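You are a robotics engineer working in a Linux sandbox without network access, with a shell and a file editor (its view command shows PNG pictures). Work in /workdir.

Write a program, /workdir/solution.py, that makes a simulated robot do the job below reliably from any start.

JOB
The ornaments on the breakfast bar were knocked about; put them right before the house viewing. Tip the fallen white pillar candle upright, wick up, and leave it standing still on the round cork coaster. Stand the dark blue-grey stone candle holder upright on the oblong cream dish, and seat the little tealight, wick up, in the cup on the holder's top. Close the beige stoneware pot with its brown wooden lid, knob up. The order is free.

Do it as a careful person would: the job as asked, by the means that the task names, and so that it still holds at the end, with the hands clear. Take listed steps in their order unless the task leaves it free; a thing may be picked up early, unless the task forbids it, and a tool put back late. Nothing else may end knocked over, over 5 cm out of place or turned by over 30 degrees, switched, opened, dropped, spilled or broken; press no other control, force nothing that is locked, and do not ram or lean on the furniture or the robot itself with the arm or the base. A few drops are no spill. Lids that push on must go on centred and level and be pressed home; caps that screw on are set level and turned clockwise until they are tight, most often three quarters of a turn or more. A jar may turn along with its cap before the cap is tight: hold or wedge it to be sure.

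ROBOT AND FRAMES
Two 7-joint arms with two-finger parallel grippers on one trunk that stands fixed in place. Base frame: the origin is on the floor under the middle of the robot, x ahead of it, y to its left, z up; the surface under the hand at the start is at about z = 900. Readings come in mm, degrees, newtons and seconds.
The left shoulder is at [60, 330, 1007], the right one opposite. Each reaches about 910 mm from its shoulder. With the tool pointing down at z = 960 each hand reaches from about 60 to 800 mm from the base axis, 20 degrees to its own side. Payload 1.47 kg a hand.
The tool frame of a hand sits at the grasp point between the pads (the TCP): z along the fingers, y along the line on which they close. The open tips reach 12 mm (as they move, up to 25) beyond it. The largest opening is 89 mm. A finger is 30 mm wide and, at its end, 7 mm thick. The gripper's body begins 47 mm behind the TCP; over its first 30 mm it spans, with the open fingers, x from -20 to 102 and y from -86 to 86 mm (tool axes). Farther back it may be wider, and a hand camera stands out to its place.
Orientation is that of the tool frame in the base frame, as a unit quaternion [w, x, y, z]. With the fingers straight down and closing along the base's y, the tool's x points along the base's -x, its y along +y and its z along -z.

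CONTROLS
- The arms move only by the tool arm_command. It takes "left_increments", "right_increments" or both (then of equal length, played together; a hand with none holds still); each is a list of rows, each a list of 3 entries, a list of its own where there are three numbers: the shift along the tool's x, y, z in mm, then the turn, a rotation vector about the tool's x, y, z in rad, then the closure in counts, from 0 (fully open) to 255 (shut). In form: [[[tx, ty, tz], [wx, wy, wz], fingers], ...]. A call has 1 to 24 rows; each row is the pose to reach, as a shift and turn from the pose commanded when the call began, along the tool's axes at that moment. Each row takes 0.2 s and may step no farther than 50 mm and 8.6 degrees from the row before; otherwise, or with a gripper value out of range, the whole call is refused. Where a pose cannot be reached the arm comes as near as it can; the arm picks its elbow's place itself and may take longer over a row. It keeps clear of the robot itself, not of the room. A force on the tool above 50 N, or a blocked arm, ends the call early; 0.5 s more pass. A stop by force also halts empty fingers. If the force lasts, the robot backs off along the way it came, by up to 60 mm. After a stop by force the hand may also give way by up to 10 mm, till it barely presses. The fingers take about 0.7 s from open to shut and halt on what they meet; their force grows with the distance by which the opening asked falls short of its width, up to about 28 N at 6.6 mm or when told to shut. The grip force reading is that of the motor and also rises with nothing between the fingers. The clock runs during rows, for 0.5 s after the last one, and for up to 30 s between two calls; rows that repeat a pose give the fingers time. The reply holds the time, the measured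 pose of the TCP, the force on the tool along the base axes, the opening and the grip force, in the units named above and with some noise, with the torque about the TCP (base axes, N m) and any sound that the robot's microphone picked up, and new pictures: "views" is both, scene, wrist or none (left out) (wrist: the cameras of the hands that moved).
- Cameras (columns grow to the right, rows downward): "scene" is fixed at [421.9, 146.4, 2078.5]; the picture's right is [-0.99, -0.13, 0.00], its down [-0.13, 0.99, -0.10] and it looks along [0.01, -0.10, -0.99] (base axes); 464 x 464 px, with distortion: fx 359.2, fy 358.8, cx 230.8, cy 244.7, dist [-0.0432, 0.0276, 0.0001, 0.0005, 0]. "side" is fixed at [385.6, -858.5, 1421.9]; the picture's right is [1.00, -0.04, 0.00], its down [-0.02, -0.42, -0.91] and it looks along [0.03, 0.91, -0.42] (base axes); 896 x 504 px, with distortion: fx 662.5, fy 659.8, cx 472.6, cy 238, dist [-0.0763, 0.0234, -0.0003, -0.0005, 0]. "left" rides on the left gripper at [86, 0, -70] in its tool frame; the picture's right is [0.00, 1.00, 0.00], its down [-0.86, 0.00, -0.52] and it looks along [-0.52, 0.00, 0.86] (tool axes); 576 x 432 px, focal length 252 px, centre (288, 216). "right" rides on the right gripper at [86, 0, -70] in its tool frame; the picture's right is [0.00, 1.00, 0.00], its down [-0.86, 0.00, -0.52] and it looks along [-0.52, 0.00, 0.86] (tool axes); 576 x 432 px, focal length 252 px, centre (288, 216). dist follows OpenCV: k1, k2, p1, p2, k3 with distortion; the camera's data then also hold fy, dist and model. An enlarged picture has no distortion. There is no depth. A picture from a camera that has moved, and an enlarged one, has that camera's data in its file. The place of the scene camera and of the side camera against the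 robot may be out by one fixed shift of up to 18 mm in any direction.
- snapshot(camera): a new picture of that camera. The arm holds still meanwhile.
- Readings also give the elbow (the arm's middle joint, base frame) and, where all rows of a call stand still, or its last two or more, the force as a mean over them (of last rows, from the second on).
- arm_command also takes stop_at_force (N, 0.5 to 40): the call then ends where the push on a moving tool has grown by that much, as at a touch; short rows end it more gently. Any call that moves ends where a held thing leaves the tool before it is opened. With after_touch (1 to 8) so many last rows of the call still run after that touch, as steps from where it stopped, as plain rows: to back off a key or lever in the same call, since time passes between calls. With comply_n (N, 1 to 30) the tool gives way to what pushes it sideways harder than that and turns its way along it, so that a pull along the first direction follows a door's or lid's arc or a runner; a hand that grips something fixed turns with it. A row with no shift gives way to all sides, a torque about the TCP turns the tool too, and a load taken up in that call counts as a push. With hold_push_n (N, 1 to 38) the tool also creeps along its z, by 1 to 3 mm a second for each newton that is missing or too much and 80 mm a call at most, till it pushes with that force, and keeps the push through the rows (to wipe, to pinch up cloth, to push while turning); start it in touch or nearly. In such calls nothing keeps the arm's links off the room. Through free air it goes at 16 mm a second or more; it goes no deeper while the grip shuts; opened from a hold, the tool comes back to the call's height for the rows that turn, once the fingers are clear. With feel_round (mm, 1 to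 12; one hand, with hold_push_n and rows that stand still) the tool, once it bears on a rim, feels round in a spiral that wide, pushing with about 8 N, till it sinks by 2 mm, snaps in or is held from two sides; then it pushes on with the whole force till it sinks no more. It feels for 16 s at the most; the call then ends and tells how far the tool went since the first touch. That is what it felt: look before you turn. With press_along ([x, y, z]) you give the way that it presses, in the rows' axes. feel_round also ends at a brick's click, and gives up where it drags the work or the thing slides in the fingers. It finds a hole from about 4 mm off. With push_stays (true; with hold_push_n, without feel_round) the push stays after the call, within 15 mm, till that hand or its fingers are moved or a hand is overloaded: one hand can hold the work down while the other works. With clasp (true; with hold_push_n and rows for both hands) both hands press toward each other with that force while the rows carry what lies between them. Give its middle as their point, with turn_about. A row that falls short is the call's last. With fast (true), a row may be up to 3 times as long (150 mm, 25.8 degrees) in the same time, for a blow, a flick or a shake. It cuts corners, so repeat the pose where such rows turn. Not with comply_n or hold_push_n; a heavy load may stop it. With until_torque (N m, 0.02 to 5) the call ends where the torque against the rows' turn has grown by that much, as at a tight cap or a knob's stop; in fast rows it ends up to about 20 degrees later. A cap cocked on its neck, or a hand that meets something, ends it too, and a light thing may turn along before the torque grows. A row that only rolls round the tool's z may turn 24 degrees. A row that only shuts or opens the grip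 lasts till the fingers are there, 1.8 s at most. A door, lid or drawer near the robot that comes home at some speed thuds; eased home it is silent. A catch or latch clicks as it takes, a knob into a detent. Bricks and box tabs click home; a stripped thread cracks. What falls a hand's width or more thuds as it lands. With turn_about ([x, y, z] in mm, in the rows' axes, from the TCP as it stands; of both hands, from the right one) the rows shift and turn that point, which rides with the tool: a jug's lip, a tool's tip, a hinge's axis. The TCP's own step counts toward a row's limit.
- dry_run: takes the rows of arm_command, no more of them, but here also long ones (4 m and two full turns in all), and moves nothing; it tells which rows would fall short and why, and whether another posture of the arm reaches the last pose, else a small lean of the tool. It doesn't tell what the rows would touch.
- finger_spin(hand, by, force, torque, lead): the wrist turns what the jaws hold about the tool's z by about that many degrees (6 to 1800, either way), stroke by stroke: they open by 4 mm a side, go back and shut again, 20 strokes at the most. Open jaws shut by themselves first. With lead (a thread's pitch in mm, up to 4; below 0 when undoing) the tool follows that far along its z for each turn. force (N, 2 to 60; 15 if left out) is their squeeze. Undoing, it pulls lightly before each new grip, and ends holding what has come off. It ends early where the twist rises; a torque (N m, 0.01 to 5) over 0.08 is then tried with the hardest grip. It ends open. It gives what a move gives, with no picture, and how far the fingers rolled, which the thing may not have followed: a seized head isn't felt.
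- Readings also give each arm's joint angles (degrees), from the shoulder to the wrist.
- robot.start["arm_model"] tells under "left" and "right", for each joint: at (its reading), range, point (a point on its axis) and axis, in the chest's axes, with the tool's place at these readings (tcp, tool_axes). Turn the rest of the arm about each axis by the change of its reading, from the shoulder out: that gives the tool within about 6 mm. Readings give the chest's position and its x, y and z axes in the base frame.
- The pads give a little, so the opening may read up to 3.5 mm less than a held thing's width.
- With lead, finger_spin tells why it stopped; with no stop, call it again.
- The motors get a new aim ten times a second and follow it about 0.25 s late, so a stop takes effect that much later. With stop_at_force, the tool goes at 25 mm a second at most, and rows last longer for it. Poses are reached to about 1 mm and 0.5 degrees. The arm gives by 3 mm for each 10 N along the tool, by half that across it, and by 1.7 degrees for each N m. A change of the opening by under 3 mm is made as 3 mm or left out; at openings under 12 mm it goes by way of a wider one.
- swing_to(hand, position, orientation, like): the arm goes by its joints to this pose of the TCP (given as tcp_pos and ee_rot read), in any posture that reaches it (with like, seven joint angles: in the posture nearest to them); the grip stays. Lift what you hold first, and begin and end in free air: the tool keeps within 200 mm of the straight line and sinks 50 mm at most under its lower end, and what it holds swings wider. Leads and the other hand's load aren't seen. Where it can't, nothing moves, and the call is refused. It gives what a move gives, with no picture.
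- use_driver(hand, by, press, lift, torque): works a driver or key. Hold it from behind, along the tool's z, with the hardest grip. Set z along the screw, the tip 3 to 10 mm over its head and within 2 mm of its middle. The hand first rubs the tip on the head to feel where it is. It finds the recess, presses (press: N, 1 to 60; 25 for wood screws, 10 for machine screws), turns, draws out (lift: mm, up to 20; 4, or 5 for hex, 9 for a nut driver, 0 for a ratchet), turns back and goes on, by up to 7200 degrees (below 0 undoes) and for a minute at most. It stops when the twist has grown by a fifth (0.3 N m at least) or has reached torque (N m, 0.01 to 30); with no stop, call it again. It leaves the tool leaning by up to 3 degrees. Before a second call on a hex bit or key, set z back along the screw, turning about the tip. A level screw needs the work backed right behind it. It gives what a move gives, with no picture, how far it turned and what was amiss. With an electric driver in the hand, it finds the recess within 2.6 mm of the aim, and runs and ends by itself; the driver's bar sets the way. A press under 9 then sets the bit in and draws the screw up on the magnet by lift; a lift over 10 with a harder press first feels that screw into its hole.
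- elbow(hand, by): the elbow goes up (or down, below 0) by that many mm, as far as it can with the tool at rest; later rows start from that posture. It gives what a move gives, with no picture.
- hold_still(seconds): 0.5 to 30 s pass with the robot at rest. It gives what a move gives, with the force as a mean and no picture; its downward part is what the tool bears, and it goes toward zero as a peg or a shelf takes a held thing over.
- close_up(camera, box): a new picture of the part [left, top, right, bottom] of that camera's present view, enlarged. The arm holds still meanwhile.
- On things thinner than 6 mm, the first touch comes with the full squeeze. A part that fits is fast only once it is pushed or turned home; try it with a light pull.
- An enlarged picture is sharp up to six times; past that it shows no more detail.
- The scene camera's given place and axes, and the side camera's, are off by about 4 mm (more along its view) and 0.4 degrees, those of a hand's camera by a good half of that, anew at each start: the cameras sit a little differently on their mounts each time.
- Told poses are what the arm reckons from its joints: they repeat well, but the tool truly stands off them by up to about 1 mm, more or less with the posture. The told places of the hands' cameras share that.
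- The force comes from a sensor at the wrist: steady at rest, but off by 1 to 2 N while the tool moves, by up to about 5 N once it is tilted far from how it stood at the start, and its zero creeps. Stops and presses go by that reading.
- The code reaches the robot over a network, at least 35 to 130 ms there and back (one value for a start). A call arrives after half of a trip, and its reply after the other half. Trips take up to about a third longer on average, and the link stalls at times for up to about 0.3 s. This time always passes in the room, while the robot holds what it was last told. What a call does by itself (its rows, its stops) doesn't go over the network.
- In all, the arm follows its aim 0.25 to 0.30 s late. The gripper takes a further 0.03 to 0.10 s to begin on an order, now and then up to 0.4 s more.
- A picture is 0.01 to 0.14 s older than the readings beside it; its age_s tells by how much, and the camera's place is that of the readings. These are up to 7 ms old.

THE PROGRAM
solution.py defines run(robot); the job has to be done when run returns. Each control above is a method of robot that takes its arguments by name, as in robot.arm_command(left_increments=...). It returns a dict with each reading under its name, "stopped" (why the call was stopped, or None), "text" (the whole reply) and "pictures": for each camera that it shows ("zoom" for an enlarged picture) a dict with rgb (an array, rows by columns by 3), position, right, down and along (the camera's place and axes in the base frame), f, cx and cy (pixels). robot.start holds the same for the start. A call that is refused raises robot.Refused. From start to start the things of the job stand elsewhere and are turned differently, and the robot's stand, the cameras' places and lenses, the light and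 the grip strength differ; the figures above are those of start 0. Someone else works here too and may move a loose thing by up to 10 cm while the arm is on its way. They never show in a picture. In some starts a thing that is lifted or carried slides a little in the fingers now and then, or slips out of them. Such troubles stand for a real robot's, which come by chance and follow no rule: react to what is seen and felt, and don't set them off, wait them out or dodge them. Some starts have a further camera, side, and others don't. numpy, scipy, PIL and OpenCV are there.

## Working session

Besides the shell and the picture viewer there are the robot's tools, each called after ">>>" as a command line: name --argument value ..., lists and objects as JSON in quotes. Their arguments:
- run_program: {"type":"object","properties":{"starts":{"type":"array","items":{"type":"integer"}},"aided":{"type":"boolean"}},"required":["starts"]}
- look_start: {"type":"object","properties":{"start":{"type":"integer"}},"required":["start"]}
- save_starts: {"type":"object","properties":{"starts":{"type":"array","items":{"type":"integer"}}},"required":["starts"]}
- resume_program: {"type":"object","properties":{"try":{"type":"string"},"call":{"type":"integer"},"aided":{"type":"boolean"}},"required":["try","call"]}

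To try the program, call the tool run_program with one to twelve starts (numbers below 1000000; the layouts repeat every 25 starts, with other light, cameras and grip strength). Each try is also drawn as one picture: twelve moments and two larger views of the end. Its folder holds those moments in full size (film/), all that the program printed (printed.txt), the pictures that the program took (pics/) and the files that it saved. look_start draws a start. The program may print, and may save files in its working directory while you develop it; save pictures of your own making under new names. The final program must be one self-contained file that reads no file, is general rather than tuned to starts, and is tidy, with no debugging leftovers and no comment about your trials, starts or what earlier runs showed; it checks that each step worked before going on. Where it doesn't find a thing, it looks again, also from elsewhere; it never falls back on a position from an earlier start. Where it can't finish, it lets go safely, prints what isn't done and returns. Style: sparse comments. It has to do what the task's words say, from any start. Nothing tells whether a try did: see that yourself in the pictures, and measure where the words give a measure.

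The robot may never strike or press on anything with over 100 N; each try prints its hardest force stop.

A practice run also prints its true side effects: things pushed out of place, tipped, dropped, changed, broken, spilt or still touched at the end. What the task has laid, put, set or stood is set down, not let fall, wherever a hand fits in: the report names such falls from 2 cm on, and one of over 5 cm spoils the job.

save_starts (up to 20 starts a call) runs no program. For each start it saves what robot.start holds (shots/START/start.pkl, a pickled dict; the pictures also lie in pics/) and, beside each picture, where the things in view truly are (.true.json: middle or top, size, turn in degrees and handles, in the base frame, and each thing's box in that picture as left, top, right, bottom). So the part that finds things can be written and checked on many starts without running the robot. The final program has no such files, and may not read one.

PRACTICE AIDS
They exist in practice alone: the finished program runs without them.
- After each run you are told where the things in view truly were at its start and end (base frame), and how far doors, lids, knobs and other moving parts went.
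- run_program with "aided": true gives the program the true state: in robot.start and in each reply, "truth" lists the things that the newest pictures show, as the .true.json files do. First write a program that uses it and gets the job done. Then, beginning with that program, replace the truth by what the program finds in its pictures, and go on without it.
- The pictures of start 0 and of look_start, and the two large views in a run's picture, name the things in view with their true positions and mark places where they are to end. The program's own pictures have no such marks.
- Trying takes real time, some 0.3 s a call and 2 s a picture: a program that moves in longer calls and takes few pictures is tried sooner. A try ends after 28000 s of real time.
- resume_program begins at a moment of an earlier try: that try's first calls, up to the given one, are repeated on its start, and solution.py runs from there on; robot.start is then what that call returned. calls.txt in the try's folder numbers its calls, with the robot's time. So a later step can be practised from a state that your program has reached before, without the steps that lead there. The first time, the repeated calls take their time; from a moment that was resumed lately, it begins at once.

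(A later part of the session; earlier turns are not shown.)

```bash
cd /workdir && cat src/c_see.py
```

```text
CAMERA_PLACE = np.array([86.0, 0.0, -70.7])
CAMERA_AXES = rot([0, -np.arcsin(0.517), 0]) @ np.array([[0, -1.0, 0], [1, 0, 0], [0, 0, 1]])
# The outline of an open finger as its camera sees it, in tool axes.
FINGER_OUTLINE = np.array([(15.4, 51.6, -4), (15.4, 51.6, 11.1), (15.4, 46.1, 11.1), (14.4, 44.4, 11.5),
                           (-14.4, 44.4, 11.5), (-14.4, 44.4, -16)])
# Least and greatest tones of each thing, against those of the bar.
TONES = {
    "candle": [(0.1, -0.15, -0.29), (0.8, -0.04, -0.13)],
    "coaster": [(-0.2, -0.02, 0.0), (0.45, 0.11, 0.13)],
    "holder": [(-0.6, -0.15, -0.35), (-0.1, -0.06, -0.23)],
    "dish": [(0.25, -0.14, -0.22), (0.75, -0.06, -0.08)],
    "tealight": [(0.1, -0.16, -0.29), (0.8, -0.04, -0.12)],
    "lid": [(-0.5, 0.06, -0.12), (0.2, 0.24, 0.11)],
    "pot": [(-0.55, -0.03, -0.05), (0.25, 0.12, 0.14)],
}
# The rating from which on a thing counts as seen.
SEEN = 0.3
# How far up the pads a held thing pivots, the slack of its fit, and the slides, swings and rolls to start from.
GRIP_PLAY = {
    "candle": (11, [4, 0.5, 4, 0.012, 0.15, 0.012], (0, 6, 12), range(-72, 73, 12), (0,)),
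    "holder": (11, [4, 0.5, 4, 0.012, 0.15, 0.012], (0, 5, 10, 15), range(-28, 29, 7), (0,)),
    "lid": (5, [0.5, 0.5, 2, 0.06, 0.06, 0.012], (0,), (0, -8, 8), (0, -8, 8)),
    "tealight": (5, [0.5, 0.5, 3, 0.012, 0.02, 0.012], (0, 4), (0,), (0,)),
}
WORK_AREA = np.array([(220.0, -560.0), (860.0, 640.0)])


def sample(image, pixels):
    """The image at pixels given as complex numbers, column + i row."""
    where = np.zeros((pixels.size // 256 + 1, 256), np.complex64)
    where.ravel()[:pixels.size] = pixels.ravel()
    found = cv2.remap(image, where[..., None].view(np.float32), None, cv2.INTER_LINEAR)
    return found.reshape(where.size, -1)[:pixels.size].reshape(pixels.shape + image.shape[2:])


def blur(image, sigma):
    return cv2.GaussianBlur(image, (0, 0), sigma)


def tones(rgb):
    """Brightness, red over green and green over blue, all as logarithms."""
    mix = np.array([[1 / 3, 1 / 3, 1 / 3], [1, -1, 0], [0, 1, -1]], np.float32)
    return cv2.transform(np.log(rgb.astype(np.float32) + 20), mix)


def crisp_edges(tone):
    """Crisp edges as vectors up to 1 long, at twice the angle of their normal."""
    smooth = np.dstack([blur(tone[..., 0], 0.8), 2 * blur(tone[..., 1:], 1.3)])
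    slope = cv2.Scharr(smooth, -1, 1, 0) + 1j * cv2.Scharr(smooth, -1, 0, 1)
    doubled = ((slope / 32) ** 2).sum(-1)
    strength, normal = np.sqrt(np.abs(doubled)), np.exp(0.5j * np.angle(doubled))
    rows, columns = np.indices(strength.shape)
    beside = sum(sample(strength, columns + 1j * rows + step * normal) for step in (-2, 2)) / 2
    ridge = np.maximum(strength - beside, 0)
    ridge /= cv2.dilate(ridge, np.ones((5, 5))) + 0.003 + 5 * np.mean(ridge[ridge < 0.02])
    ridge[[0, 1, 2, -3, -2, -1]] = ridge[:, [0, 1, 2, -3, -2, -1]] = 0
    return np.dstack([(ridge * normal ** 2).real, (ridge * normal ** 2).imag]).astype(np.float32)


def hand_hulls(opening):
    """Convex hulls of what a hand's camera sees of that hand."""
    h, tip = opening / 2, fingertip(opening)
    finger = [(h - 1, tip + 1), (h + 9, tip + 1), (h + 13, tip - 16), (h + 13, tip - 55), (h - 2, tip - 55)]
    links = [(h, tip - 39), (h + 17, tip - 39), (h + 48, tip - 80), (h - 10, tip - 60)]
    hulls = [[(x, side * y, z) for x in (-17, 17) for y, z in hull] for hull in (finger, links) for side in (-1, 1)]
    return [np.array(hull) for hull in hulls + [list(product((-20, 19), (-45, 45), (-46, -62)))]]


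class View:
    """A hand camera's picture, taken at tool pose (p, R)."""

    def __init__(self, picture, p, R, opening, mount=CAMERA_PLACE, bar_tone=None):
        self.eye, self.axes = p + R @ mount, R @ CAMERA_AXES
        self.f, self.centre = picture["f"], picture["cx"] - 0.5 + 1j * (picture["cy"] - 0.5)
        self.tone = tones(picture["rgb"])
        self.edges = crisp_edges(self.tone)
        self.bar_tone, self.cache = bar_tone, {}
        self.free = np.ones(self.tone.shape[:2], np.float32)
        for hull in hand_hulls(opening):
            self.paint(self.free, p + hull @ R.T, 0)

    def project(self, points):
        x, y, z = np.moveaxis((points - self.eye) @ self.axes, -1, 0)
        return self.centre + self.f * (x + 1j * y) / np.maximum(z, 5)

    def paint(self, image, corners, value):
        pixels = self.project(corners)
        outline = cv2.convexHull(np.c_[pixels.real, pixels.imag].round().astype(np.int32))
        cv2.fillConvexPoly(image, outline, float(value))
        cv2.polylines(image, [outline], True, float(value), 4)

    def distance_to(self, thing, part):
        return norm(thing.placed(part.corners.mean(0)) - self.eye)

    def depths(self, things):
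        """For each pixel, how far off the nearest part is that covers it."""
        depth = self.free * 9999
        parts = [(self.distance_to(thing, part), thing.placed(part.corners)) for thing in things for part in thing.parts]
        for distance, corners in sorted(parts, key=lambda pair: -pair[0]):
            if ((corners - self.eye) @ self.axes[:, 2]).min() > 5:
                self.paint(depth, corners, distance)
        return depth * self.free

    def outline(self, thing, others=None):
        """The thing's edge points, their normals in the picture, their lengths and which are in sight."""
        depth = None if others is None else self.depths([thing, *others])
        rows = []
        for part in thing.parts:
            weight = part.showing((self.eye - thing.foot) @ thing.R)
            points, spans = thing.placed(part.points[weight > 0]), part.spans[weight > 0] @ thing.R.T
            pixels = self.project(points)
            run = self.project(points + spans) - pixels + 1e-9
            seen = np.ones(len(points)) if depth is None else sample(depth, pixels) > self.distance_to(thing, part) - 1
            length = weight[weight > 0] * np.abs(run) * norm(points - self.eye) / self.f
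            rows.append((points, 1j * run / np.abs(run), length, seen))
        return [np.concatenate(column) for column in zip(*rows)]

    def response(self, pixels, normals, spread=0):
        """How well edges run through the pixels, give or take spread pixels."""
        spread = round(2 * spread) / 2
        if spread not in self.cache:
            self.cache[spread] = blur(self.edges, spread) * np.hypot(1, 1.2 * spread) if spread else self.edges
        found = sample(self.cache[spread], pixels)
        return found[..., 0] * (normals ** 2).real + found[..., 1] * (normals ** 2).imag

    def likeness(self, name, points):
        """How well the colour seen at the points suits the named thing."""
        if name not in self.cache:
            tone = blur(self.tone, 1.5) - self.bar_tone
            excess = (tone - np.clip(tone, *TONES[name])) / (0.15, 0.045, 0.06)
            self.cache[name] = (np.exp(-(excess ** 2).sum(-1)) * self.free).astype(np.float32)
        return sample(self.cache[name], self.project(points))

    def shows(self, points):
        return sample(self.free, self.project(points))

    def share_in_sight(self, thing, others):
        _, _, length, seen = self.outline(thing, others)
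        return seen @ length / length.sum()

    def bar_tones(self):
        points = grid(*WORK_AREA, 8).reshape(-1, 3) + UP * TABLE
        return sample(self.tone, self.project(points[self.shows(points) > 0.99]))


def fit(thing, views, slack, reach, others=(), axes=np.eye(3), pivot=None):
    """Draws the thing's outline onto edges up to reach mm away; slack is its freedom to shift and turn."""
    state = np.zeros(6)
    pivot = thing.middle if pivot is None else pivot
    shifts, turns = np.split(np.kron(np.eye(2), axes) * slack, 2)
    posed = thing
    for shrink in np.r_[np.geomspace(1, 0.12, 7), 0, 0]:
        A, b = np.eye(6), -state
        for view in views:
            points, normals, length, seen = view.outline(posed, others)
            scale = view.f / norm(posed.middle - view.eye)
            width = max(shrink * reach * scale / 1.5, 1.1)
            steps = np.linspace(-2.5, 2.5, 2 * int(3 * width) + 1) * width
            pixels = view.project(points)
            pull = np.maximum(view.response(pixels[:, None] + steps * normals[:, None], normals[:, None]), 0) ** 2
            pull *= np.exp(-0.5 * (steps / width) ** 2)
            total = pull.sum(1)
            weight = seen * length * total / (total + 0.3) / (width ** 2 * 6)
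            nudges = shifts.T[:, None] + np.cross(turns.T[:, None], points - pivot - shifts @ state)
            J = ((view.project(points + 1e-3 * nudges) - pixels) * normals.conj()).real * 1e3
            A = A + J * weight @ J.T
            b = b + J @ (weight * (pull @ steps) / (total + 1e-9))
        state = state + np.linalg.solve(A, b)
        posed = thing.moved(shifts @ state, rot(turns @ state), pivot)
    return posed


def rating(thing, views, others=(), shaded=False):
    """From 0 to 1, how well the pictures bear out the thing's outline and, unless it is shaded, its colour."""
    matched = coloured = sighted = 0
    for view in views:
        points, normals, length, seen = view.outline(thing, others)
        share = seen * length / length.sum()
        near = view.project(points)[:, None] + np.linspace(-0.8, 0.8, 3) * normals[:, None]
        matched += share @ view.response(near, normals[:, None]).max(1)
        coloured += share @ view.likeness(thing.name, points + 0.25 * (thing.middle - points))
        sighted += share.sum()
    return matched / (sighted + 0.1) * (1 if shaded else min(1, 1.6 * coloured / (sighted + 1e-9)))


def rests(name):
    """The ways in which the named thing may stand or lie over the origin."""
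    def posed(height, yaw, lean=0):
        thing = Thing(name, np.zeros(3), rot(UP * np.radians(yaw)) @ rot([0, np.radians(lean), 0]))
        return thing.moved(UP * (TABLE + height) - (thing.middle if lean else 0))

    yaws = {"dish": range(0, 180, 9), "holder": range(0, 180, 15)}.get(name, [0])
    poses = [posed(0, yaw) for yaw in yaws]
    if name == "candle":
        poses += [posed(34, yaw, 90) for yaw in range(0, 180, 12)] + [posed(47, yaw, 78) for yaw in range(0, 360, 12)]
    if name == "holder":
        poses += [posed(33, yaw, 90) for yaw in range(0, 360, 12)]
    return poses


def scan(pose, views, depths, places, step):
    """A rough rating of the pose shifted to each of the places."""
    matched, coloured, sighted = np.zeros((3, len(places)))
    tiles = np.round(places / 140) @ [1, 100, 0]
    for tile, (view, depth) in product(np.unique(tiles), zip(views, depths)):
        inside = tiles == tile
        thing = pose.moved(places[inside].mean(0))
        points, normals, length, _ = (column[::2] for column in view.outline(thing))
        shifts, share = (places[inside] - places[inside].mean(0))[:, None], length / length.sum()
        pixels = view.project(points + shifts)
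        seen = sample(depth, pixels) > norm(thing.middle + shifts - view.eye)
        spread = min(0.45 * step * view.f / norm(thing.middle - view.eye), 5)
        matched[inside] += (seen * np.minimum(view.response(pixels, normals, spread), 0.8)) @ share
        coloured[inside] += (seen * view.likeness(pose.name, points + 0.25 * (thing.middle - points) + shifts)) @ share
        sighted[inside] += seen @ share
    return matched / (sighted + 0.3) * np.minimum(1, 1.6 * coloured / (sighted + 1e-9))


def settle(thing, views, others, reach=8):
    """Fits a thing that rests where it is thought to be."""
    if not thing.upright:
        return fit(thing, views, [10, 10, 5, 0.1, 0.1, 0.15], reach, others)
    if thing.name not in ("dish", "holder"):
        return fit(thing, views, [10, 10, 0.3, 0, 0, 0], reach, others)
    return fit(thing, views, [10, 10, 0.3, 0, 0, 0.15], reach, others)


def confirmed(things, views):
    """Those of the things that the views show where they were."""
    kept = {}
    for name, thing in things.items():
        others = [other for other in things.values() if other is not thing]
        posed = settle(thing, views, others)
        if rating(posed, views, others) > 0.7 * SEEN and norm(posed.middle - thing.middle) < 8:
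            kept[name] = thing
    # A lid that is seen up on its pot may hide the pot.
    if "lid" in kept and "pot" in things and things["pot"].distance(kept["lid"].foot) < 0:
        kept["pot"] = things["pot"]
    return kept


def seated(thing, others):
    """The thing set on any tray that lies under it, or None where another thing already is."""
    for other in others:
        names = {thing.name, other.name}
        gap = other.distance(thing.middle * FLAT + UP * (TABLE + 3))
        if not (names & TRAYS and names & GOALS.keys()):
            if other.distance(thing.middle) < 0.4 * thing.radius:
                return None
        elif other.name in TRAYS and thing.upright and gap < 0:
            thing = thing.moved(UP * (TABLE + 6 - thing.foot[2]))
    return thing


def search(name, views, others, hunches=()):
    """Ratings and poses for the named thing on the bar or as the hunches have it, the best first."""
    step = 4 if name == "tealight" else 6
    places = grid(*WORK_AREA, step).reshape(-1, 3)
    hits, suited, depths = [], {}, [view.depths(others) for view in views]
    for pose in rests(name):
        level = round(pose.middle[2])
        if level not in suited:
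            probes = places[:, None] + UP * level + 0.4 * pose.radius * heading(np.arange(6) * np.pi / 3)
            colour = sum(view.likeness(name, probes) for view in views).sum(1)
            shown = sum(view.shows(probes) for view in views).sum(1)
            suited[level] = places[colour > (0.1 if name == "pot" else 0.35) * shown + 0.5]
        marks = scan(pose, views, depths, suited[level], step)
        hits += [(marks[i], pose.moved(suited[level][i])) for i in np.argsort(-marks)[:60]]
    tries = []
    for _, hit in sorted(hits, key=lambda pair: -pair[0]):
        if len(tries) == 7:
            break
        if all(norm(hit.middle - other.middle) + 60 * norm(hit.R - other.R).max() > 14 for other in tries):
            tries += filter(None, [seated(hit, others)])
    fits = [settle(thing, views, others) for thing in (*tries, *hunches)]
    return sorted(((rating(thing, views, others), thing) for thing in fits), key=lambda pair: -pair[0])


def wick_mark(thing, view):
    """How far a dark speck stands out at the middle of the thing's top."""
    face = grid((-16, -16), (16.1, 16.1), 0.4) + UP * (thing.height - 2)
    shade = sample(view.tone[..., 0], view.project(thing.placed(face)))
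    speck = cv2.morphologyEx(blur(shade, 1.2), cv2.MORPH_BLACKHAT, np.ones((13, 13)))
    return speck[20:-20, 20:-20].max() / (np.percentile(speck, 90) + 0.015)


def camera_mount(pictures):
    """Where a camera truly sits on its tool, told by the open fingers in its pictures."""
    corners = np.stack([FINGER_OUTLINE, FINGER_OUTLINE * (1, -1, 1)])
    spans = np.repeat(np.diff(corners, axis=1), 10, 1)
    points = np.repeat(corners[:, :-1], 10, 1) + scaled(np.tile(np.linspace(0.1, 0.9, 10), 5), spans)
    points, spans = points.reshape(-1, 3), spans.reshape(-1, 3)
    views = [View(picture, np.zeros(3), np.eye(3), WIDE_OPEN) for picture in pictures]
    run = views[0].project(points + spans) - views[0].project(points)
    normals, share = 1j * run / np.abs(run), np.sqrt(np.abs(run)) / np.sqrt(np.abs(run)).sum()
    best = np.zeros(3)
    for step, count, spread in ((1.2, 10, 1.5), (0.4, 5, 1), (0.12, 5, 0)):
        shifts = best + step * np.array(list(product(range(-count, count + 1), repeat=3)))
        pixels = views[0].project(points - shifts[:, None])
        marks = np.mean([view.response(pixels, normals, spread) @ share for view in views], 0)
        best = shifts[marks.argmax()]
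    return CAMERA_PLACE + best


def clutter(views, things):
    """A function for the distance to all else on the bar: what no picture sees past to the bare top."""
    step = 10.0
    heights = np.arange(45, 480, step)
    cells = grid(*(WORK_AREA + [(90, -100), (100, 200)]), step)[:, :, None] + scaled(TABLE + heights, UP)
    bare, foreign = np.zeros((2, *cells.shape[:-1]), int)
    for view in views:
        plain = (blur(view.tone, 1.5) - view.bar_tone > (-0.75, -0.11, -0.10)).all(-1).astype(np.uint8)
        plain = cv2.dilate(cv2.erode(plain, np.ones((9, 9))), np.ones((5, 5)))
        unexplained = cv2.erode((view.depths(things) > 9000).astype(np.uint8), np.ones((5, 5)))
        pixels = view.project(cells)
        bare += sample(unexplained & plain, pixels)
        foreign += sample(unexplained & (1 - plain), pixels)
    solid = (bare == 0) & (heights < 390)
    for thing in things:
        solid &= thing.distance(cells) > 14
    layer = ndimage.binary_opening((solid & (foreign > 1))[..., :4].sum(2) > 1, np.ones((3, 3)))
    beside = ndimage.distance_transform_edt(~layer) * step
    for level, height in enumerate(heights):
        spread = ndimage.binary_dilation(layer) & (beside < 12 + 0.1 * height) & (foreign[..., level] > 0)
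        layer = solid[..., level] = ndimage.binary_opening(solid[..., level] & (layer | spread), np.ones((2, 2)))
    field = step * np.where(solid, -ndimage.distance_transform_edt(solid), ndimage.distance_transform_edt(~solid) - 0.5)

    def distance(points):
        index = (points - cells[0, 0, 0]) / step
        beyond = step * norm(index - np.clip(index, 0, np.array(field.shape) - 1))
        return ndimage.map_coordinates(field, np.moveaxis(index, -1, 0), order=1, mode="nearest") + beyond

    return distance if solid.any() else World().clutter


def in_grip(thing, view, p, R, opening):
    """The best rating and pose of a held thing, which may have slid down, swung or rolled between the pads."""
    depth, slack, slides, swings, rolls = GRIP_PLAY[thing.name]
    pads, across = p + R[:, 2] * (fingertip(opening) - depth), R[:, 1]
    axes = np.column_stack([unit(np.cross(across, UP)), across, UP])
    squeeze = R @ np.diag([1, min(1, opening / 68) if thing.name == "candle" else 1, 1]) @ R.T
    thing = replace(thing, R=squeeze @ thing.R)
    starts = [thing.moved(-UP * slide, rot(axes @ np.radians([roll, swing, 0])), pads)
              for slide, swing, roll in product(slides, swings, rolls)]
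    fits = [fit(start, [view], slack, 5, (), axes, pads) for start in starts]
    marks = [rating(posed, [view], shaded=True) - 0.15 * norm(turning(posed.axis, thing.axis)) for posed in fits]
    best = fits[np.argmax(marks)]
    return max(marks), replace(best, R=Rotation.from_matrix(np.linalg.solve(squeeze, best.R)).as_matrix())
```

```bash
cd /workdir && cat src/d_plan.py src/e_hand.py
```

```text
@dataclass
class Style:
    """How a thing is held: widths, points on its axis, how far up the pads they lie, and the cost of each tilt."""
    width: float
    opening: float
    levels: tuple
    inset: float
    tilts: dict
    withdraw: float = 0.0


STANDING = {
    "tealight": Style(38, 54, (9.5,), 0, {0: 0, 8: 0.5, -8: 0.5, 16: 1.2, -16: 1.2, 24: 2.5, -24: 2.5}),
    "lid": Style(18, 36, (19.5,), 0, {0: 0, 9: 0.4, -9: 0.4, 17: 1.2, -17: 1.2}),
    "holder": Style(65, 82, (102,), 10, {15: 1.8, 35: 1.4, 50: 1, 65: 0.3, 75: 0}, withdraw=90),
    "candle": Style(67, 88, (92,), 12, {0: 0, -20: 0, -40: 0.2, 12: 0.6}),
}
LYING = {
    "candle": Style(67, 88, (76, 85), 12, {18: 0.5, 25: 0.2, 32: 0.05, 40: 0, 48: 0.1}),
    "holder": Style(65, 86, (92,), 10, {25: 0.2, 35: 0, 45: 0}),
}
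STAND_OFF = 70.0
OVERHEAD = 1230.0
MIDDLE = np.array([460.0, 0.0, TABLE])
# Tool poses to look from, as x, y, z, yaw and tilt for the left hand; the right hand mirrors them.
HOME = (385, 430, 1280, 180, 0)
INNER_POSTS = [(385, 130, 1280, 180, 0)]
FURTHER_POSTS = [[(540, 200, 1260, 0, 31), (690, 310, 1360, 0, 31)], [(400, 60, 1260, -90, 20), (450, 300, 1260, 90, 20)]]
MARGINS = (22.0, 55.0, 95.0, 150.0)
# Costs from here on mean a collision or a pose out of reach.
TOO_COSTLY = 9.0


def style_of(thing):
    return (STANDING if thing.upright else LYING)[thing.name]


def grasps(thing):
    """Candidate tool poses on the thing, and how awkward each is."""
    style, rows = style_of(thing), []
    if thing.upright:
        count = 8 if thing.name == "holder" else 24
        yaws, slope = bearing(thing.R[:, 0]) + np.arange(count) * 2 * np.pi / count, 0
    else:
        # The camera goes on the side of the foot: from the other side it would see the thing end-on.
        yaws, slope = [bearing(-thing.axis)], np.arcsin(thing.axis[2])
    for yaw, (tilt, effort), level in product(yaws, style.tilts.items(), style.levels):
        R = aim(yaw, np.radians(tilt) - slope)
        low_corner = 0 if style.inset else np.clip(tilt * 0.8, -7, 7)
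        p = thing.at(level) + (style.inset - fingertip(style.width)) * R[:, 2] + low_corner * R[:, 0]
        rows.append((p, R, effort))
    return [np.array(column) for column in zip(*rows)]


class Route:
    """Ways to carry a thing from tool poses (p, R) to its goal: low, and round or over what stands between."""

    def __init__(self, world, thing, goal, p, R, turn=0, margin=0, withdraw=0):
        self.world, self.thing, self.R, self.turn, self.margin = world, thing, R, turn, margin
        self.tipping = turning(thing.axis, goal.axis)
        self.sweep = norm(thing.spheres()[:, :2] - thing.middle[:2]).max() + 40
        self.offset = p - thing.middle
        self.start = np.broadcast_to(thing.middle, p.shape)
        self.clear = self.start - withdraw * unit(R[..., 2] * FLAT)
        self.end = np.broadcast_to(goal.middle, p.shape)
        self.bow = self.detour(thing.middle, goal.middle)

    def floor(self, places):
        level = np.full(places.shape[:-1], TABLE)
        for other in self.world.besides(self.thing.name):
            gap = other.distance(places * FLAT + UP * other.middle[2]) - self.sweep
            level = np.maximum(level, other.top + 20 - 1.5 * np.maximum(gap, 0))
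        return level

    def detour(self, start, end):
        sizes = np.array([0, 0.12, -0.12, 0.24, -0.24, 0.36, -0.36])
        bows, k = scaled(sizes, np.cross(UP, end - start)), np.linspace(0, 1, 21)
        places = (start + scaled(k, end - start) + scaled(np.sin(np.pi * k), bows[:, None])) * FLAT
        crowded = np.maximum(self.sweep + 30 - self.world.clutter(places + UP * (TABLE + 60)), 0)
        off_bar = np.maximum(min(start[0], end[0], 350) - places[..., 0], 0)
        rise = np.maximum(self.floor(places) - TABLE - MARGINS[0], 0)
        return bows[((rise + 4 * crowded + 20 * off_bar).mean(1) + 30 * np.abs(sizes)).argmin()]

    def stage(self, middle, progress):
        Q = rot(scaled(self.turn * progress, UP)) @ rot(self.tipping * progress)
        return middle + apply(Q, self.offset), Q @ self.R, middle, Q

    def above(self, place, progress, margin):
        level = np.maximum(self.floor(place), TABLE + margin) + self.thing.height / 2
        return self.stage(place * FLAT + scaled(level, UP), progress)

    def lift(self):
        return [self.above(place, 0, MARGINS[0]) for place in (self.start, self.clear)]

    def travel(self):
        count = int(max(8, np.max(norm(self.end - self.clear)) / 30))
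        return [self.above(self.clear + (self.end - self.clear) * k + np.sin(np.pi * k) * self.bow, k, self.margin)
                for k in np.linspace(0, 1, count + 1)]

    def landing(self):
        return self.stage(self.end, 1)


class Planner:
    def __init__(self, world, arm):
        self.world, self.arm = world, arm

    def risk(self, q, opening, skip=(), fingers=True):
        points, axes, p, R = self.arm.forward(q)
        tool = tool_spheres(opening)
        if not fingers:
            tool = tool[tool[:, 2] < fingertip(opening) - 10]
        hand = self.world.nearness(p[:, None] + tool[:, :3] @ inverse(R), tool[:, 3:], skip)
        links = self.world.nearness(*arm_spheres(points, axes))
        return 5 * np.maximum(hand, links) + self.arm.strain(q, points[:, 3])

    def step(self, q, p, R, *context, **options):
        moved, miss = self.arm.follow(q, p, R, 4)
        jump = np.maximum(np.abs(moved - q).max(1) - 0.6, 0)
        return moved, self.risk(moved, *context, **options) + np.maximum(miss - 2, 0) + 5 * jump

    def reach(self, p, R, opening):
        """Postures for tool poses: which pose each is for, its joints and its cost."""
        swivels = np.radians([-50, -15, 20])
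        which = np.repeat(np.arange(len(p)), len(swivels))
        q, miss = self.arm.postures(p[which], R[which], np.tile(swivels, len(p)))
        return which, q, self.risk(q, opening) + np.maximum(miss - 2, 0)

    def ascent(self, q, p, R, home):
        """The posture in free air overhead that has the safest straight way down and swing home."""
        backs = np.array([90.0, 0, 170, -80])
        ends = p * FLAT + UP * max(OVERHEAD, p[2]) - scaled(backs, unit((p - self.arm.shoulder) * FLAT))
        q, cost = np.tile(q, (len(ends), 1)), np.arange(len(ends)) * 0.2
        for k in np.linspace(0.125, 1, 8):
            q, risk = self.step(q, p + (ends - p) * k, R, WIDE_OPEN)
            cost = cost + risk
        for k in np.linspace(0.1, 0.9, 9):
            cost = cost + self.risk(q + (home - q) * k, WIDE_OPEN) / 3
        return q[cost.argmin()], ends[cost.argmin()]

    def carry(self, thing, goal, onto, q, p, R, style, withdraw=0):
        """The cheapest route for each grasp: its cost, turn and margin."""
        turns, margins = np.array(list(product(np.radians(np.arange(-180, 181, 22.5)), MARGINS))).T
        n, m = len(q), len(turns)
        q, p, R = (np.repeat(a, m, 0) for a in (q, p, R))
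        turns, margins = np.tile(turns, n), np.tile(margins, n)
        route = Route(self.world, thing, goal, p, R, turns, margins, withdraw)
        load = thing.spheres()
        cost = np.zeros(len(q))
        for index, (p, R, middle, Q) in enumerate(route.travel()):
            q, risk = self.step(q, p, R, style.width, [thing.name])
            if index:
                centres = middle[:, None] + (load[:, :3] - thing.middle) @ inverse(Q)
                risk += 5 * self.world.nearness(centres, load[:, 3:], [thing.name])
            cost = np.maximum(cost, risk)
        p, R, middle, Q = route.landing()
        centres = (middle + 12 * UP)[:, None] + (load[:, :3] - thing.middle) @ inverse(Q)
        cost = np.maximum(cost, 5 * self.world.nearness(centres, load[:, 3:], [thing.name, onto]))
        for back in (0, STAND_OFF):
            q, risk = self.step(q, p - back * R[..., 2], R, style.width + 12, [thing.name, onto], fingers=False)
            cost = np.maximum(cost, risk)
        cost += 0.08 * np.abs(turns) + margins / 150
        best = np.arange(n) * m + cost.reshape(n, m).argmin(1)
        return cost[best], turns[best], margins[best]

    def pick(self, thing, goal, onto):
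        """The cheapest grasp that also gets the thing to its goal: cost, number and stand-off posture."""
        style = style_of(thing)
        p, R, effort = grasps(thing)
        for tried in self.world.blocked[thing.name]:
            effort = effort + 4 * np.exp(-(norm(rotvec(R @ tried.T)) / 0.5) ** 2)
        which, q, cost = self.reach(p, R, style.opening)
        p, R, effort = p[which], R[which], effort[which]
        back, risk = self.step(q, p - STAND_OFF * R[..., 2], R, style.opening)
        cost = np.maximum(cost, risk) + effort
        if cost.min() > 2 * TOO_COSTLY:
            return cost.min(), None, None
        order = np.argsort(cost)
        order = order[cost[order] < cost.min() + 4]
        order = order[np.unique(np.round(np.linspace(0, 1, 14) ** 2 * (len(order) - 1)).astype(int))]
        total = cost[order] + self.carry(thing, goal, onto, q[order], p[order], R[order], style, style.withdraw)[0]
        best = order[total.argmin()]
        return total.min(), which[best], back[best]


class Setback(Exception):
    """A step did not go as planned."""


class Blocked(Setback):
    """An arm did not get where it was sent."""


class Link:
    """The robot and its newest readings."""

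    def __init__(self, robot):
        self.robot, self.readings = robot, dict(robot.start)

    def call(self, control, **arguments):
        try:
            reply = getattr(self.robot, control)(**arguments)
        except self.robot.Refused as refusal:
            raise Blocked(f"{control} was refused: {refusal}")
        self.readings.update(reply)
        return reply

    def motion(self, control, **arguments):
        """Gives the reason, in short, if the motion was stopped."""
        stopped = self.call(control, **arguments)["stopped"]
        return stopped and stopped.split(";")[0]


class Hand:
    def __init__(self, link, side, world):
        self.link, self.side, self.closure = link, side, 0
        self.arm = Kinematics(link.readings["arm_model"][side], link.readings["chest position"])
        self.planner = Planner(world, self.arm)
        self.mount, self.bar_tone = CAMERA_PLACE, None
        self.load = self.style = None
        self.home, _ = self.post(*HOME)

    def reading(self, name):
        return np.array(self.link.readings[f"{self.side}_{name}"], float)

    @property
    def p(self):
        return self.reading("tcp_pos")

    @property
    def R(self):
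        return Rotation.from_quat(np.roll(self.reading("ee_rot"), -1)).as_matrix()

    @property
    def q(self):
        return np.radians(self.reading("joint angles"))

    @property
    def width(self):
        return float(self.reading("grip_width"))

    @property
    def held(self):
        return Thing(self.load.name, self.p + self.R @ self.load.foot, self.R @ self.load.R)

    @property
    def lowest_tip(self):
        return self.p[2] + fingertip(self.width) * self.R[2, 2] - 15 * abs(self.R[2, 0])

    def hold(self, thing):
        self.load = Thing(thing.name, (thing.foot - self.p) @ self.R, self.R.T @ thing.R)

    def shot(self):
        picture = self.link.call("snapshot", camera=self.side)["pictures"][self.side]
        return picture, self.p, self.R, self.width

    def look(self, shot=None):
        return View(*(shot or self.shot()), self.mount, self.bar_tone)

    def zoom(self, view, point, span):
        """An enlarged view, span mm high, of a point in the present view."""
        pixel = view.project(point)
        half = np.array([4 / 3, 1]) * span * view.f / norm(point - view.eye) / 2
        middle = np.clip([pixel.real, pixel.imag], half, view.free.shape[::-1] - half)
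        box = np.r_[middle - half, middle + half].round().astype(int).tolist()
        picture = self.link.call("close_up", camera=self.side, box=box)["pictures"]["zoom"]
        return self.look((picture, self.p, self.R, self.width))

    def calibrate(self):
        shots = [self.shot()]
        self.go_home()
        shots.append(self.shot())
        self.mount = camera_mount([shot[0] for shot in shots])
        self.bar_tone = np.median(np.concatenate([self.look(shot).bar_tones() for shot in shots]), 0)

    def play(self, poses, **options):
        p, R = self.p, self.R
        rows = [[((a - p) @ R).tolist(), rotvec(R.T @ b).tolist(), self.closure] for a, b in poses]
        return self.link.motion("arm_command", **{f"{self.side}_increments": rows}, **options)

    def move(self, poses, pace=30.0, **options):
        """Passes through tool poses, easing in and out; gives the reason if it was stopped."""
        places, axes = (np.array(column) for column in zip((self.p, self.R), *(pose[:2] for pose in poses)))
        turns = rotvec(axes[1:] @ inverse(axes[:-1]))
        marks = np.r_[0, np.cumsum(np.maximum(norm(np.diff(places, axis=0)) / pace, norm(turns) / 0.125) + 1e-6)]
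        speeds = np.r_[0.5, np.ones(int(marks[-1])), 0.5]
        at = np.cumsum(speeds) / speeds.sum() * marks[-1]
        legs = np.clip(np.searchsorted(marks, at) - 1, 0, len(turns) - 1)
        parts = (at - marks[legs]) / np.diff(marks)[legs]
        rows = [(places[i] + (places[i + 1] - places[i]) * k, rot(turns[i] * k) @ axes[i]) for i, k in zip(legs, parts)]
        rows.append(rows[-1])
        size = int(np.ceil(len(rows) / np.ceil(len(rows) / 20)))
        for first in range(0, len(rows), size):
            stopped = self.play(rows[first:first + size], **options)
            if stopped:
                return stopped
        return None

    def go(self, poses, within=6, **options):
        stopped = self.move(poses, **options)
        if stopped or norm(self.p - poses[-1][0]) > within:
            raise Blocked(stopped or f"the {self.side} arm fell short")

    def fingers(self, opening):
        self.closure = int(np.clip(round((89.5 - opening) / 0.3535), 0, 255))
        self.play([(self.p, self.R)] * 3)

    def let_go(self):
        self.load = None
        self.fingers(self.style.opening)
        self.move([(self.p - STAND_OFF * self.R[:, 2], self.R)], pace=20)

    def swing(self, q):
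        _, _, p, R = self.arm.forward(q[None])
        orientation = np.roll(Rotation.from_matrix(R[0]).as_quat(), 1)
        stopped = self.link.motion("swing_to", hand=self.side, position=p[0].tolist(),
                                   orientation=orientation.tolist(), like=np.degrees(q).tolist())
        if stopped:
            raise Blocked(stopped)

    def post(self, x, y, z, yaw, tilt):
        """The posture for a place to look from, and its cost."""
        side = np.sign(self.arm.shoulder[1])
        _, q, cost = self.planner.reach(np.array([[x, side * y, z]]), aim(*np.radians([[side * yaw], [tilt]])), WIDE_OPEN)
        return q[cost.argmin()], cost.min()

    def go_home(self):
        if self.p[2] < OVERHEAD - 10:
            _, overhead = self.planner.ascent(self.q, self.p, self.R, self.home)
            self.go([(overhead, self.R)], within=80)
        if self.closure:
            self.fingers(90)
        if np.abs(self.q - self.home).max() > 0.1:
            self.swing(self.home)
```

```bash
cd /workdir && cat src/f_job.py; cat dev/spy.py; cat tools/brief.sh tools/sub.py; ls runs
```

```text
@dataclass
class Plan:
    cost: float
    grasp: int
    stand_off: np.ndarray
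    hand: Hand
    goal: Thing
    onto: str


class Job:
    def __init__(self, robot):
        self.link, self.world = Link(robot), World()
        self.hands = [Hand(self.link, side, self.world) for side in ("left", "right")]
        self.wicks_found = set()
        self.tries = dict.fromkeys(GOALS, 0)

    def tour(self, posts):
        """Yields each hand at each of the posts that it can safely reach."""
        for hand in self.hands:
            for q, cost in (hand.post(*post) for post in posts):
                with suppress(Blocked):
                    if cost < TOO_COSTLY:
                        hand.swing(q)
                        yield hand
            hand.go_home()

    def find(self, name, views):
        stackable = name in GOALS and GOALS[name].onto in self.world.things
        finds = search(name, views, self.world.besides(name), [self.world.goal(name)] if stackable else [])
        if not finds or finds[0][0] < SEEN:
            return 0
        mark, self.world.things[name] = finds[0]
        return mark

    def survey(self):
        """Looks whether all is where it was, and seeks from further places whatever is not."""
        world = self.world
        for hand in self.hands:
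            if hand.bar_tone is None:
                hand.calibrate()
            hand.go_home()
        known, views = world.things, [hand.look() for hand in self.hands]
        if len(confirmed(known, views)) < len(PARTS):
            views += [hand.look() for hand in self.tour(INNER_POSTS)]
            world.clutter = clutter(views, [])
            for posts in FURTHER_POSTS:
                views += [hand.look() for hand in self.tour(posts)]
                world.things = confirmed(known, views)
                self.wicks_found &= world.things.keys()
                marks = [self.find(name, views) for name in PARTS if name not in world.things]
                world.clutter = clutter(views, world.besides())
                if all(mark > SEEN + 0.08 for mark in marks):
                    break
        if "candle" in world.things:
            self.find_wick("candle")
        if world.in_place("tealight"):
            self.find_wick("tealight")

    def wick_vote(self, hand, thing):
        """1 if the thing's top seems to be its wick end, -1 if its foot does, 0 if neither shows."""
        view = hand.look()
        sign = np.sign((view.eye - thing.middle) @ thing.axis)
        end = thing if sign > 0 else thing.reversed()
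        face, skip = end.at(end.height), [thing.name, GOALS[thing.name].onto]
        if unit(view.eye - face) @ end.axis < 0.2 or view.shows(face) < 1 or not self.world.in_sight(face, view.eye, skip):
            return 0
        close = hand.zoom(view, face, 3.5 * thing.radius)
        mark = wick_mark(fit(end, [close], [4, 4, 4, 0, 0, 0], 6), close)
        return sign * (int(mark > 1.9) - int(mark < 1.4))

    def find_wick(self, name):
        """Turns the thing's pose end for end if need be, so that its axis points to the wick."""
        if name in self.wicks_found:
            return
        thing = self.world.things[name]
        votes = int(thing.upright) + sum(self.wick_vote(hand, thing) for hand in self.hands)
        for posts in (INNER_POSTS, *FURTHER_POSTS):
            if abs(votes) < 2:
                votes += sum(self.wick_vote(hand, thing) for hand in self.tour(posts))
        self.world.things[name] = thing if votes >= 0 else thing.reversed()
        self.wicks_found.add(name)

    def inspect(self, hand, name, close=False):
        """Looks whether the thing still is where it was, and refines its pose."""
        thing, others, view = self.world.things.pop(name), self.world.besides(), hand.look()
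        posed = fit(thing, [view], [3, 3, 0.3, 0, 0, 0], 5, others) if close else settle(thing, [view], others)
        if rating(posed, [view], others, shaded=close) < SEEN or norm(posed.middle - thing.middle) > 12:
            raise Setback(f"the {name} is not where it was seen")
        self.world.things[name] = posed
        return posed

    def choose(self, goal, onto):
        thing = self.world.things[goal.name]
        plans = [Plan(*hand.planner.pick(thing, goal, onto), hand, goal, onto) for hand in self.hands]
        return min(plans, key=lambda plan: plan.cost)

    def plan(self, name):
        """Straight to the goal if it can be, else to a spot that both hands reach."""
        direct = self.choose(self.world.goal(name), GOALS[name].onto)
        if direct.cost > TOO_COSTLY and norm((self.world.things[name].foot - MIDDLE) * FLAT) > 100:
            for spot in self.world.free_spots(name, MIDDLE)[:3]:
                relay = self.choose(spot, None)
                if relay.cost < direct.cost - 4:
                    return replace(relay, cost=relay.cost + 4)
        return direct

    def take(self, plan):
        def grasp(thing):
            return [column[plan.grasp] for column in grasps(thing)[:2]]

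        hand, name = plan.hand, plan.goal.name
        style = hand.style = style_of(self.world.things[name])
        p, R = grasp(self.world.things[name])
        try:
            hand.swing(hand.planner.ascent(plan.stand_off, p - STAND_OFF * R[:, 2], R, hand.q)[0])
            hand.fingers(style.opening)
            hand.go([(p - STAND_OFF * R[:, 2], R)], stop_at_force=4)
            p, R = grasp(self.inspect(hand, name))
            hand.go([(p - 0.7 * STAND_OFF * R[:, 2], R), (p, R)], stop_at_force=4)
        except Blocked:
            self.world.blocked[name].append(R)
            raise
        thing = self.inspect(hand, name, close=True)
        if norm(grasp(thing)[0] - p) > 4:
            raise Setback(f"the {name} has shifted")
        hand.fingers(style.width - 12)
        if abs(hand.width - style.width) > 5:
            raise Setback(f"the fingers did not close on the {name}")
        across = hand.R[:, 1]
        thing = thing.moved(-((thing.at(style.levels[0]) - hand.p) @ across) * across)
        hand.hold(thing.moved(0, rot(turning(thing.axis, unit(thing.axis - (thing.axis @ across) * across))), hand.p))

    def check_load(self, hand):
        view = hand.look()
        mark, thing = in_grip(hand.held, view, hand.p, hand.R, hand.width)
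        if hand.width < hand.style.width - 8:
            hand.load = None
            raise Setback(f"the {thing.name} has left the fingers")
        if mark > 0.7 * SEEN:
            hand.hold(thing)
        return view

    def check_target(self, hand, view, onto):
        target, others = self.world.things[onto], [hand.held, *self.world.besides(onto, hand.load.name)]
        if view.share_in_sight(target, others) > 0.3:
            posed = settle(target, [view], others)
            if rating(posed, [view], others) > SEEN:
                self.world.things[onto] = posed

    def sighted_goal(self, hand, goal, onto):
        """Looks at the load and at what it goes onto, and gives the goal as it now is."""
        view = self.check_load(hand)
        if not onto:
            return goal
        self.check_target(hand, view, onto)
        return self.world.goal(goal.name)

    def route(self, hand, goal, onto):
        state = hand.q[None], hand.p[None], hand.R[None]
        (cost,), (turn,), (margin,) = hand.planner.carry(hand.held, goal, onto, *state, hand.style)
        return cost, Route(self.world, hand.held, goal, hand.p, hand.R, turn, margin)

    def carry(self, hand, goal, onto):
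        """Brings the load over its goal, looking at both on the way; gives the tool's pose for landing."""
        for _ in range(8):
            goal = self.sighted_goal(hand, goal, onto)
            cost, route = self.route(hand, goal, onto)
            if cost > TOO_COSTLY:
                raise Setback(f"there is no safe way to set the {goal.name} down there")
            away = norm((hand.held.middle - goal.middle) * FLAT)
            if away < 8 and norm(route.tipping) < 0.1 and not route.turn:
                return route.landing()[:2]
            stages = route.travel()
            hand.go(stages[:-3] if away > 200 else stages)
        raise Setback(f"the {goal.name} does not stay put in the fingers")

    def seated(self, hand, goal, onto):
        """Whether the load, which now bears on something, is where it should be."""
        self.check_load(hand)
        if onto == "holder":
            return hand.lowest_tip < self.world.things[onto].top + 4.5
        rise, lean = (2, 2.5) if onto == "pot" else (4.5, 5)
        return -4.5 < hand.held.foot[2] - goal.foot[2] < rise and hand.held.lean < lean

    def lower(self, hand, goal, onto, p, R):
        if not hand.move([(p - UP * 12, R)], pace=2, stop_at_force=3):
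            return False
        if self.seated(hand, goal, onto):
            return True
        if onto == "pot":
            hand.play([(hand.p, hand.R)] * 3, hold_push_n=8, feel_round=4, press_along=(-UP @ hand.R).tolist())
            return self.seated(hand, goal, onto)
        return False

    def set_down(self, hand, goal, onto):
        hover = UP * (24 if onto == "holder" else 11)
        for _ in range(4):
            p, R = self.carry(hand, goal, onto)
            hand.go([(p * FLAT + UP * hand.p[2], R)])
            hand.move([(p + hover, R)], stop_at_force=4)
            goal = self.sighted_goal(hand, goal, onto)
            Q = rot(turning(hand.held.axis, UP))
            p, R = goal.foot + Q @ (hand.p - hand.held.foot), Q @ hand.R
            if norm(p + hover - hand.p) < 10:
                hand.go([(p + hover, R)], pace=5)
                if self.lower(hand, goal, onto, p, R):
                    return
            hand.go([(hand.p + UP * 20, hand.R)])
        raise Setback(f"the {goal.name} does not come to rest")

    def put_aside(self, hand):
        """Sets the load on a free spot, or failing that on whatever is under it."""
        with suppress(Setback):
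            self.check_load(hand)
            for spot in self.world.free_spots(hand.load.name, hand.p)[:12]:
                if self.route(hand, spot, None)[0] < TOO_COSTLY - 2:
                    return self.set_down(hand, spot, None)
        with suppress(Setback):
            self.check_load(hand) if hand.load else None
            if hand.load:
                hand.move([(hand.p * FLAT + UP * (TABLE + 25), hand.R)], stop_at_force=3)

    def check_placed(self, hand, thing):
        view = hand.look()
        posed = fit(settle(thing, [view], []), [view], [3, 3, 3, 0.06, 0.06, 0.05], 3)
        self.world.things[thing.name] = posed if rating(posed, [view]) > SEEN else thing

    def transfer(self, plan):
        hand, goal, onto = plan.hand, plan.goal, plan.onto
        try:
            self.take(plan)
            hand.go(Route(self.world, hand.held, goal, hand.p, hand.R, withdraw=hand.style.withdraw).lift(), pace=20)
            self.set_down(hand, goal, onto)
            R = rot(turning(hand.held.axis, UP)) @ hand.held.R
            thing = Thing(goal.name, hand.held.foot * FLAT + UP * goal.foot[2], R)
        except Setback:
            if hand.load:
                self.put_aside(hand)
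            raise
        finally:
            hand.let_go()
        self.check_placed(hand, thing)
        self.wicks_found.discard(thing.name)

    def undone(self):
        return [name for name in GOALS if not self.world.in_place(name)]

    def ready(self, name):
        things, onto = self.world.things, GOALS[name].onto
        return (name in things and things[name].lean < 150 and onto in things and onto not in self.undone()
                and self.tries[name] < 6)

    def next_plan(self):
        """The first step that is easy, else the one that is least hard."""
        plans = []
        for name in filter(self.ready, self.undone()):
            plan = self.plan(name)
            if plan.cost < 2 * TOO_COSTLY:
                plans.append((max(plan.cost, 4) + 2 * (self.tries[name] // 2), len(plans), plan))
        return min(plans)[2] if plans else None

    def run(self):
        for _ in range(30):
            try:
                self.survey()
                plan = self.next_plan()
                if not plan:
                    break
                self.tries[plan.goal.name] += 1
                self.transfer(plan)
            except Setback as setback:
                print(f"Setback: {setback}")
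        for name in self.undone():
            print(f"Not done: the {name} is not upright in its place on the {GOALS[name].onto}.")
        if not self.undone():
            print("All is in place.")


def run(robot):
    Job(robot).run()


# ---- development logging only: reads the truth for the log, never feeds it to the job
import pickle, time, functools, traceback
np.set_printoptions(precision=1, suppress=True, linewidth=200)
_log = open('log.txt', 'w'); _print = print
def print(*a): _log.write(' '.join(map(str, a)) + '\n'); _log.flush()
NAMES = {'pillar candle':'candle','coaster':'coaster','stone candle holder':'holder','butter dish':'dish','tealight':'tealight','wooden lid':'lid','stoneware pot':'pot'}
MID = dict(candle=59.5, coaster=3, holder=62, dish=8, tealight=8, lid=16, pot=37)
TRUE, DATA, STACK, JOB = {}, [], [], []
def err(th):
    t = TRUE.get(th.name)
    return f"{th.name} {th.at(MID[th.name])} lean {th.lean:.1f}" + (f" ERR {th.at(MID[th.name]) - t['centre']} true tilt {t['tilt']}" if t else '')
_call = Link.call
def call(self, control, **a):
    r = _call(self, control, **a)
    for t in r.get('truth') or []:
        if t['name'] in NAMES: TRUE[NAMES[t['name']]] = t
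    if control in ('snapshot', 'close_up'):
        h = [h for h in JOB[0].hands if h.side == a['camera']][0]
        P = dict(r['pictures'][h.side if control == 'snapshot' else 'zoom']); P['png'] = cv2.imencode('.png', P.pop('rgb'))[1]
        with open('data2.pkl', 'ab') as f:
            pickle.dump(dict(n=len(DATA), tag='/'.join(STACK), zoom=control == 'close_up', side=h.side, p=h.p, R=h.R, q=h.q, width=h.width, pic=P, truth=dict(TRUE), mount=h.mount, bar=h.bar_tone,
                load=h.load and (h.load.name, h.load.foot, h.load.R), things={k: (t.foot, t.R) for k, t in JOB[0].world.things.items()}), f)
        DATA.append(0)
    elif r.get('stopped') or a.get('feel_round'):
        side = 'left' if 'left_increments' in a or a.get('hand') == 'left' else 'right'
        print('      stop:', (r['stopped'] or '').split(';')[0].split(': ')[-1][:40], r[side + '_tcp_pos'], 'F', r[side + '_force'], 'w', r[side + '_grip_width'], r['text'][:400].replace('\n', ' ') if a.get('feel_round') else '')
    return r
Link.call = call
def spy(owner, name, show):
    f = getattr(owner, name) if owner else globals()[name]
    @functools.wraps(f)
    def g(*a, **k):
        STACK.append(name); t0 = time.process_time()
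        try: r = f(*a, **k)
        finally: STACK.pop()
        s = show(r, *a)
        if s: print('  ' * len(STACK) + f"{name}#{len(DATA) - 1} t={JOB[0].link.readings['t']:.0f} c={time.process_time() - t0:.0f}", s)
        return r
    setattr(owner, name, g) if owner else globals().__setitem__(name, g)
_rating = rating; LAST = [0]
def rating(*a, **k):
    LAST[0] = r = _rating(*a, **k)
    if STACK and STACK[-1] == 'confirmed': CONF.append(f'{a[0].name[:4]} {r:.2f}/{norm(a[0].middle - JOB[0].world.things.get(a[0].name, a[0]).middle):.0f}')
    if STACK and STACK[-1] == 'inspect': print(f'      rating {r:.2f}', err(a[0]))
    return r
CONF = []
def _conf(r, *a):
    s = ' '.join(CONF); CONF.clear(); LAST[0] = 0; return s
spy(None, 'confirmed', _conf)
spy(None, 'search', lambda r, n, *a: ' '.join(f'{m:.2f}' + ('' if norm(t.middle - r[0][1].middle) < 15 else '*') for m, t in r) + ' ' + (err(r[0][1]) if r else n))
spy(None, 'wick_mark', lambda r, t, v: f'{r:.1f} axis {t.axis} facing {unit(v.eye - t.at(t.height)) @ t.axis:.2f}')
spy(Job, 'wick_vote', lambda r, j, h, t: f"{t.name} {h.side} vote {r}")
def _plan(r, j):
    t = j.world.things[r.goal.name]
    return f"{t.name}>{r.onto} {r.hand.side} cost {r.cost:.1f} " + ('' if r.grasp is None else 'yaw %.0f tilt %.0f' % (np.degrees(bearing(grasps(t)[1][r.grasp][:, 0])), np.degrees(np.arcsin(grasps(t)[1][r.grasp][2, 0]))))
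spy(Job, 'plan', lambda r, j, *a: _plan(r, j))
spy(Job, 'next_plan', lambda r, j: r and '== ' + _plan(r, j))
spy(Job, 'put_aside', lambda r, j, h: f'at {h.p}')
spy(Job, 'lower', lambda r, j, h, g, o, *a: f'{r} foot {h.held.foot - g.foot} lean {h.held.lean:.1f}' + (f" tip {h.lowest_tip - j.world.things[o].top:.1f}" if o == 'holder' else ''))
spy(Job, 'inspect', lambda r, *a: '')
spy(Job, 'take', lambda r, j, p: f'width {p.hand.width} ' + err(p.hand.held))
spy(None, 'in_grip', lambda r, t, *a: f'{r[0]:.2f} moved {norm(r[1].middle - t.middle):.1f} ' + err(r[1]))
spy(Job, 'check_target', lambda r, j, h, v, o: f"{rating(settle(j.world.things[o], [v], [h.held]), [v], [h.held]):.2f} sight {v.share_in_sight(j.world.things[o], [h.held]):.2f} " + err(j.world.things[o]))
spy(Job, 'route', lambda r, *a: f'cost {r[0]:.1f} turn {np.degrees(r[1].turn):.0f} margin {r[1].margin} bow {norm(r[1].bow):.0f}')
spy(Job, 'check_placed', lambda r, j, h, t: f'{LAST[0]:.2f} in place {j.world.in_place(t.name)} ' + err(j.world.things[t.name]))
spy(Job, 'survey', lambda r, j: 'undone ' + ' '.join(j.undone()))
_init = Job.__init__
def init(self, robot):
    JOB.append(self); _init(self, robot)
Job.__init__ = init
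_run = run
def run(robot):
    try: _run(robot)
    except Exception:
        print(traceback.format_exc()); _print(traceback.format_exc()[-600:])
    _print(open('log.txt').read().strip().split('\n')[-1], 'setbacks', open('log.txt').read().count('Setback'))
#!/bin/bash
# brief.sh RUN [pattern]
for d in /workdir/runs/$1_start*; do echo "--- $(basename $d)"; grep -E "${2:-next_plan|Setback|lower#|check_placed|put_aside|Not done|Trace|Error}" $d/log.txt | sed -e 's/ c=[0-9]*//' -e 's/^ *//' | cut -c1-150; done
import os; os.chdir('/workdir')
def sub(f,a,b):
    s=open(f).read(); assert s.count(a)==1,(f,a,s.count(a)); open(f,'w').write(s.replace(a,b))
003_start0
004_start0
005_start0
006_start0
007_start1
007_start2
007_start3
007_start4
007_start5
007_start6
007_start7
007_start8
008_start3
009_start10
009_start11
009_start12
009_start13
009_start14
009_start15
009_start16
009_start17
009_start18
009_start19
009_start20
009_start9
010_start0
010_start10
010_start11
010_start3
011_start3
012_start1
012_start2
013_start11
013_start13
013_start16
013_start17
013_start18
013_start21
013_start22
013_start23
013_start24
013_start3
013_start30
013_start6
014_start1
014_start18
014_start21
014_start3
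015_start21
015_start25
015_start27
015_start29
015_start31
015_start33
015_start35
015_start36
015_start38
015_start41
016_start30
016_start32
016_start34
016_start35
016_start37
016_start39
016_start40
016_start42
016_start44
016_start45
016_start47
016_start48
017_start21
017_start32
017_start34
017_start36
017_start37
017_start47
```

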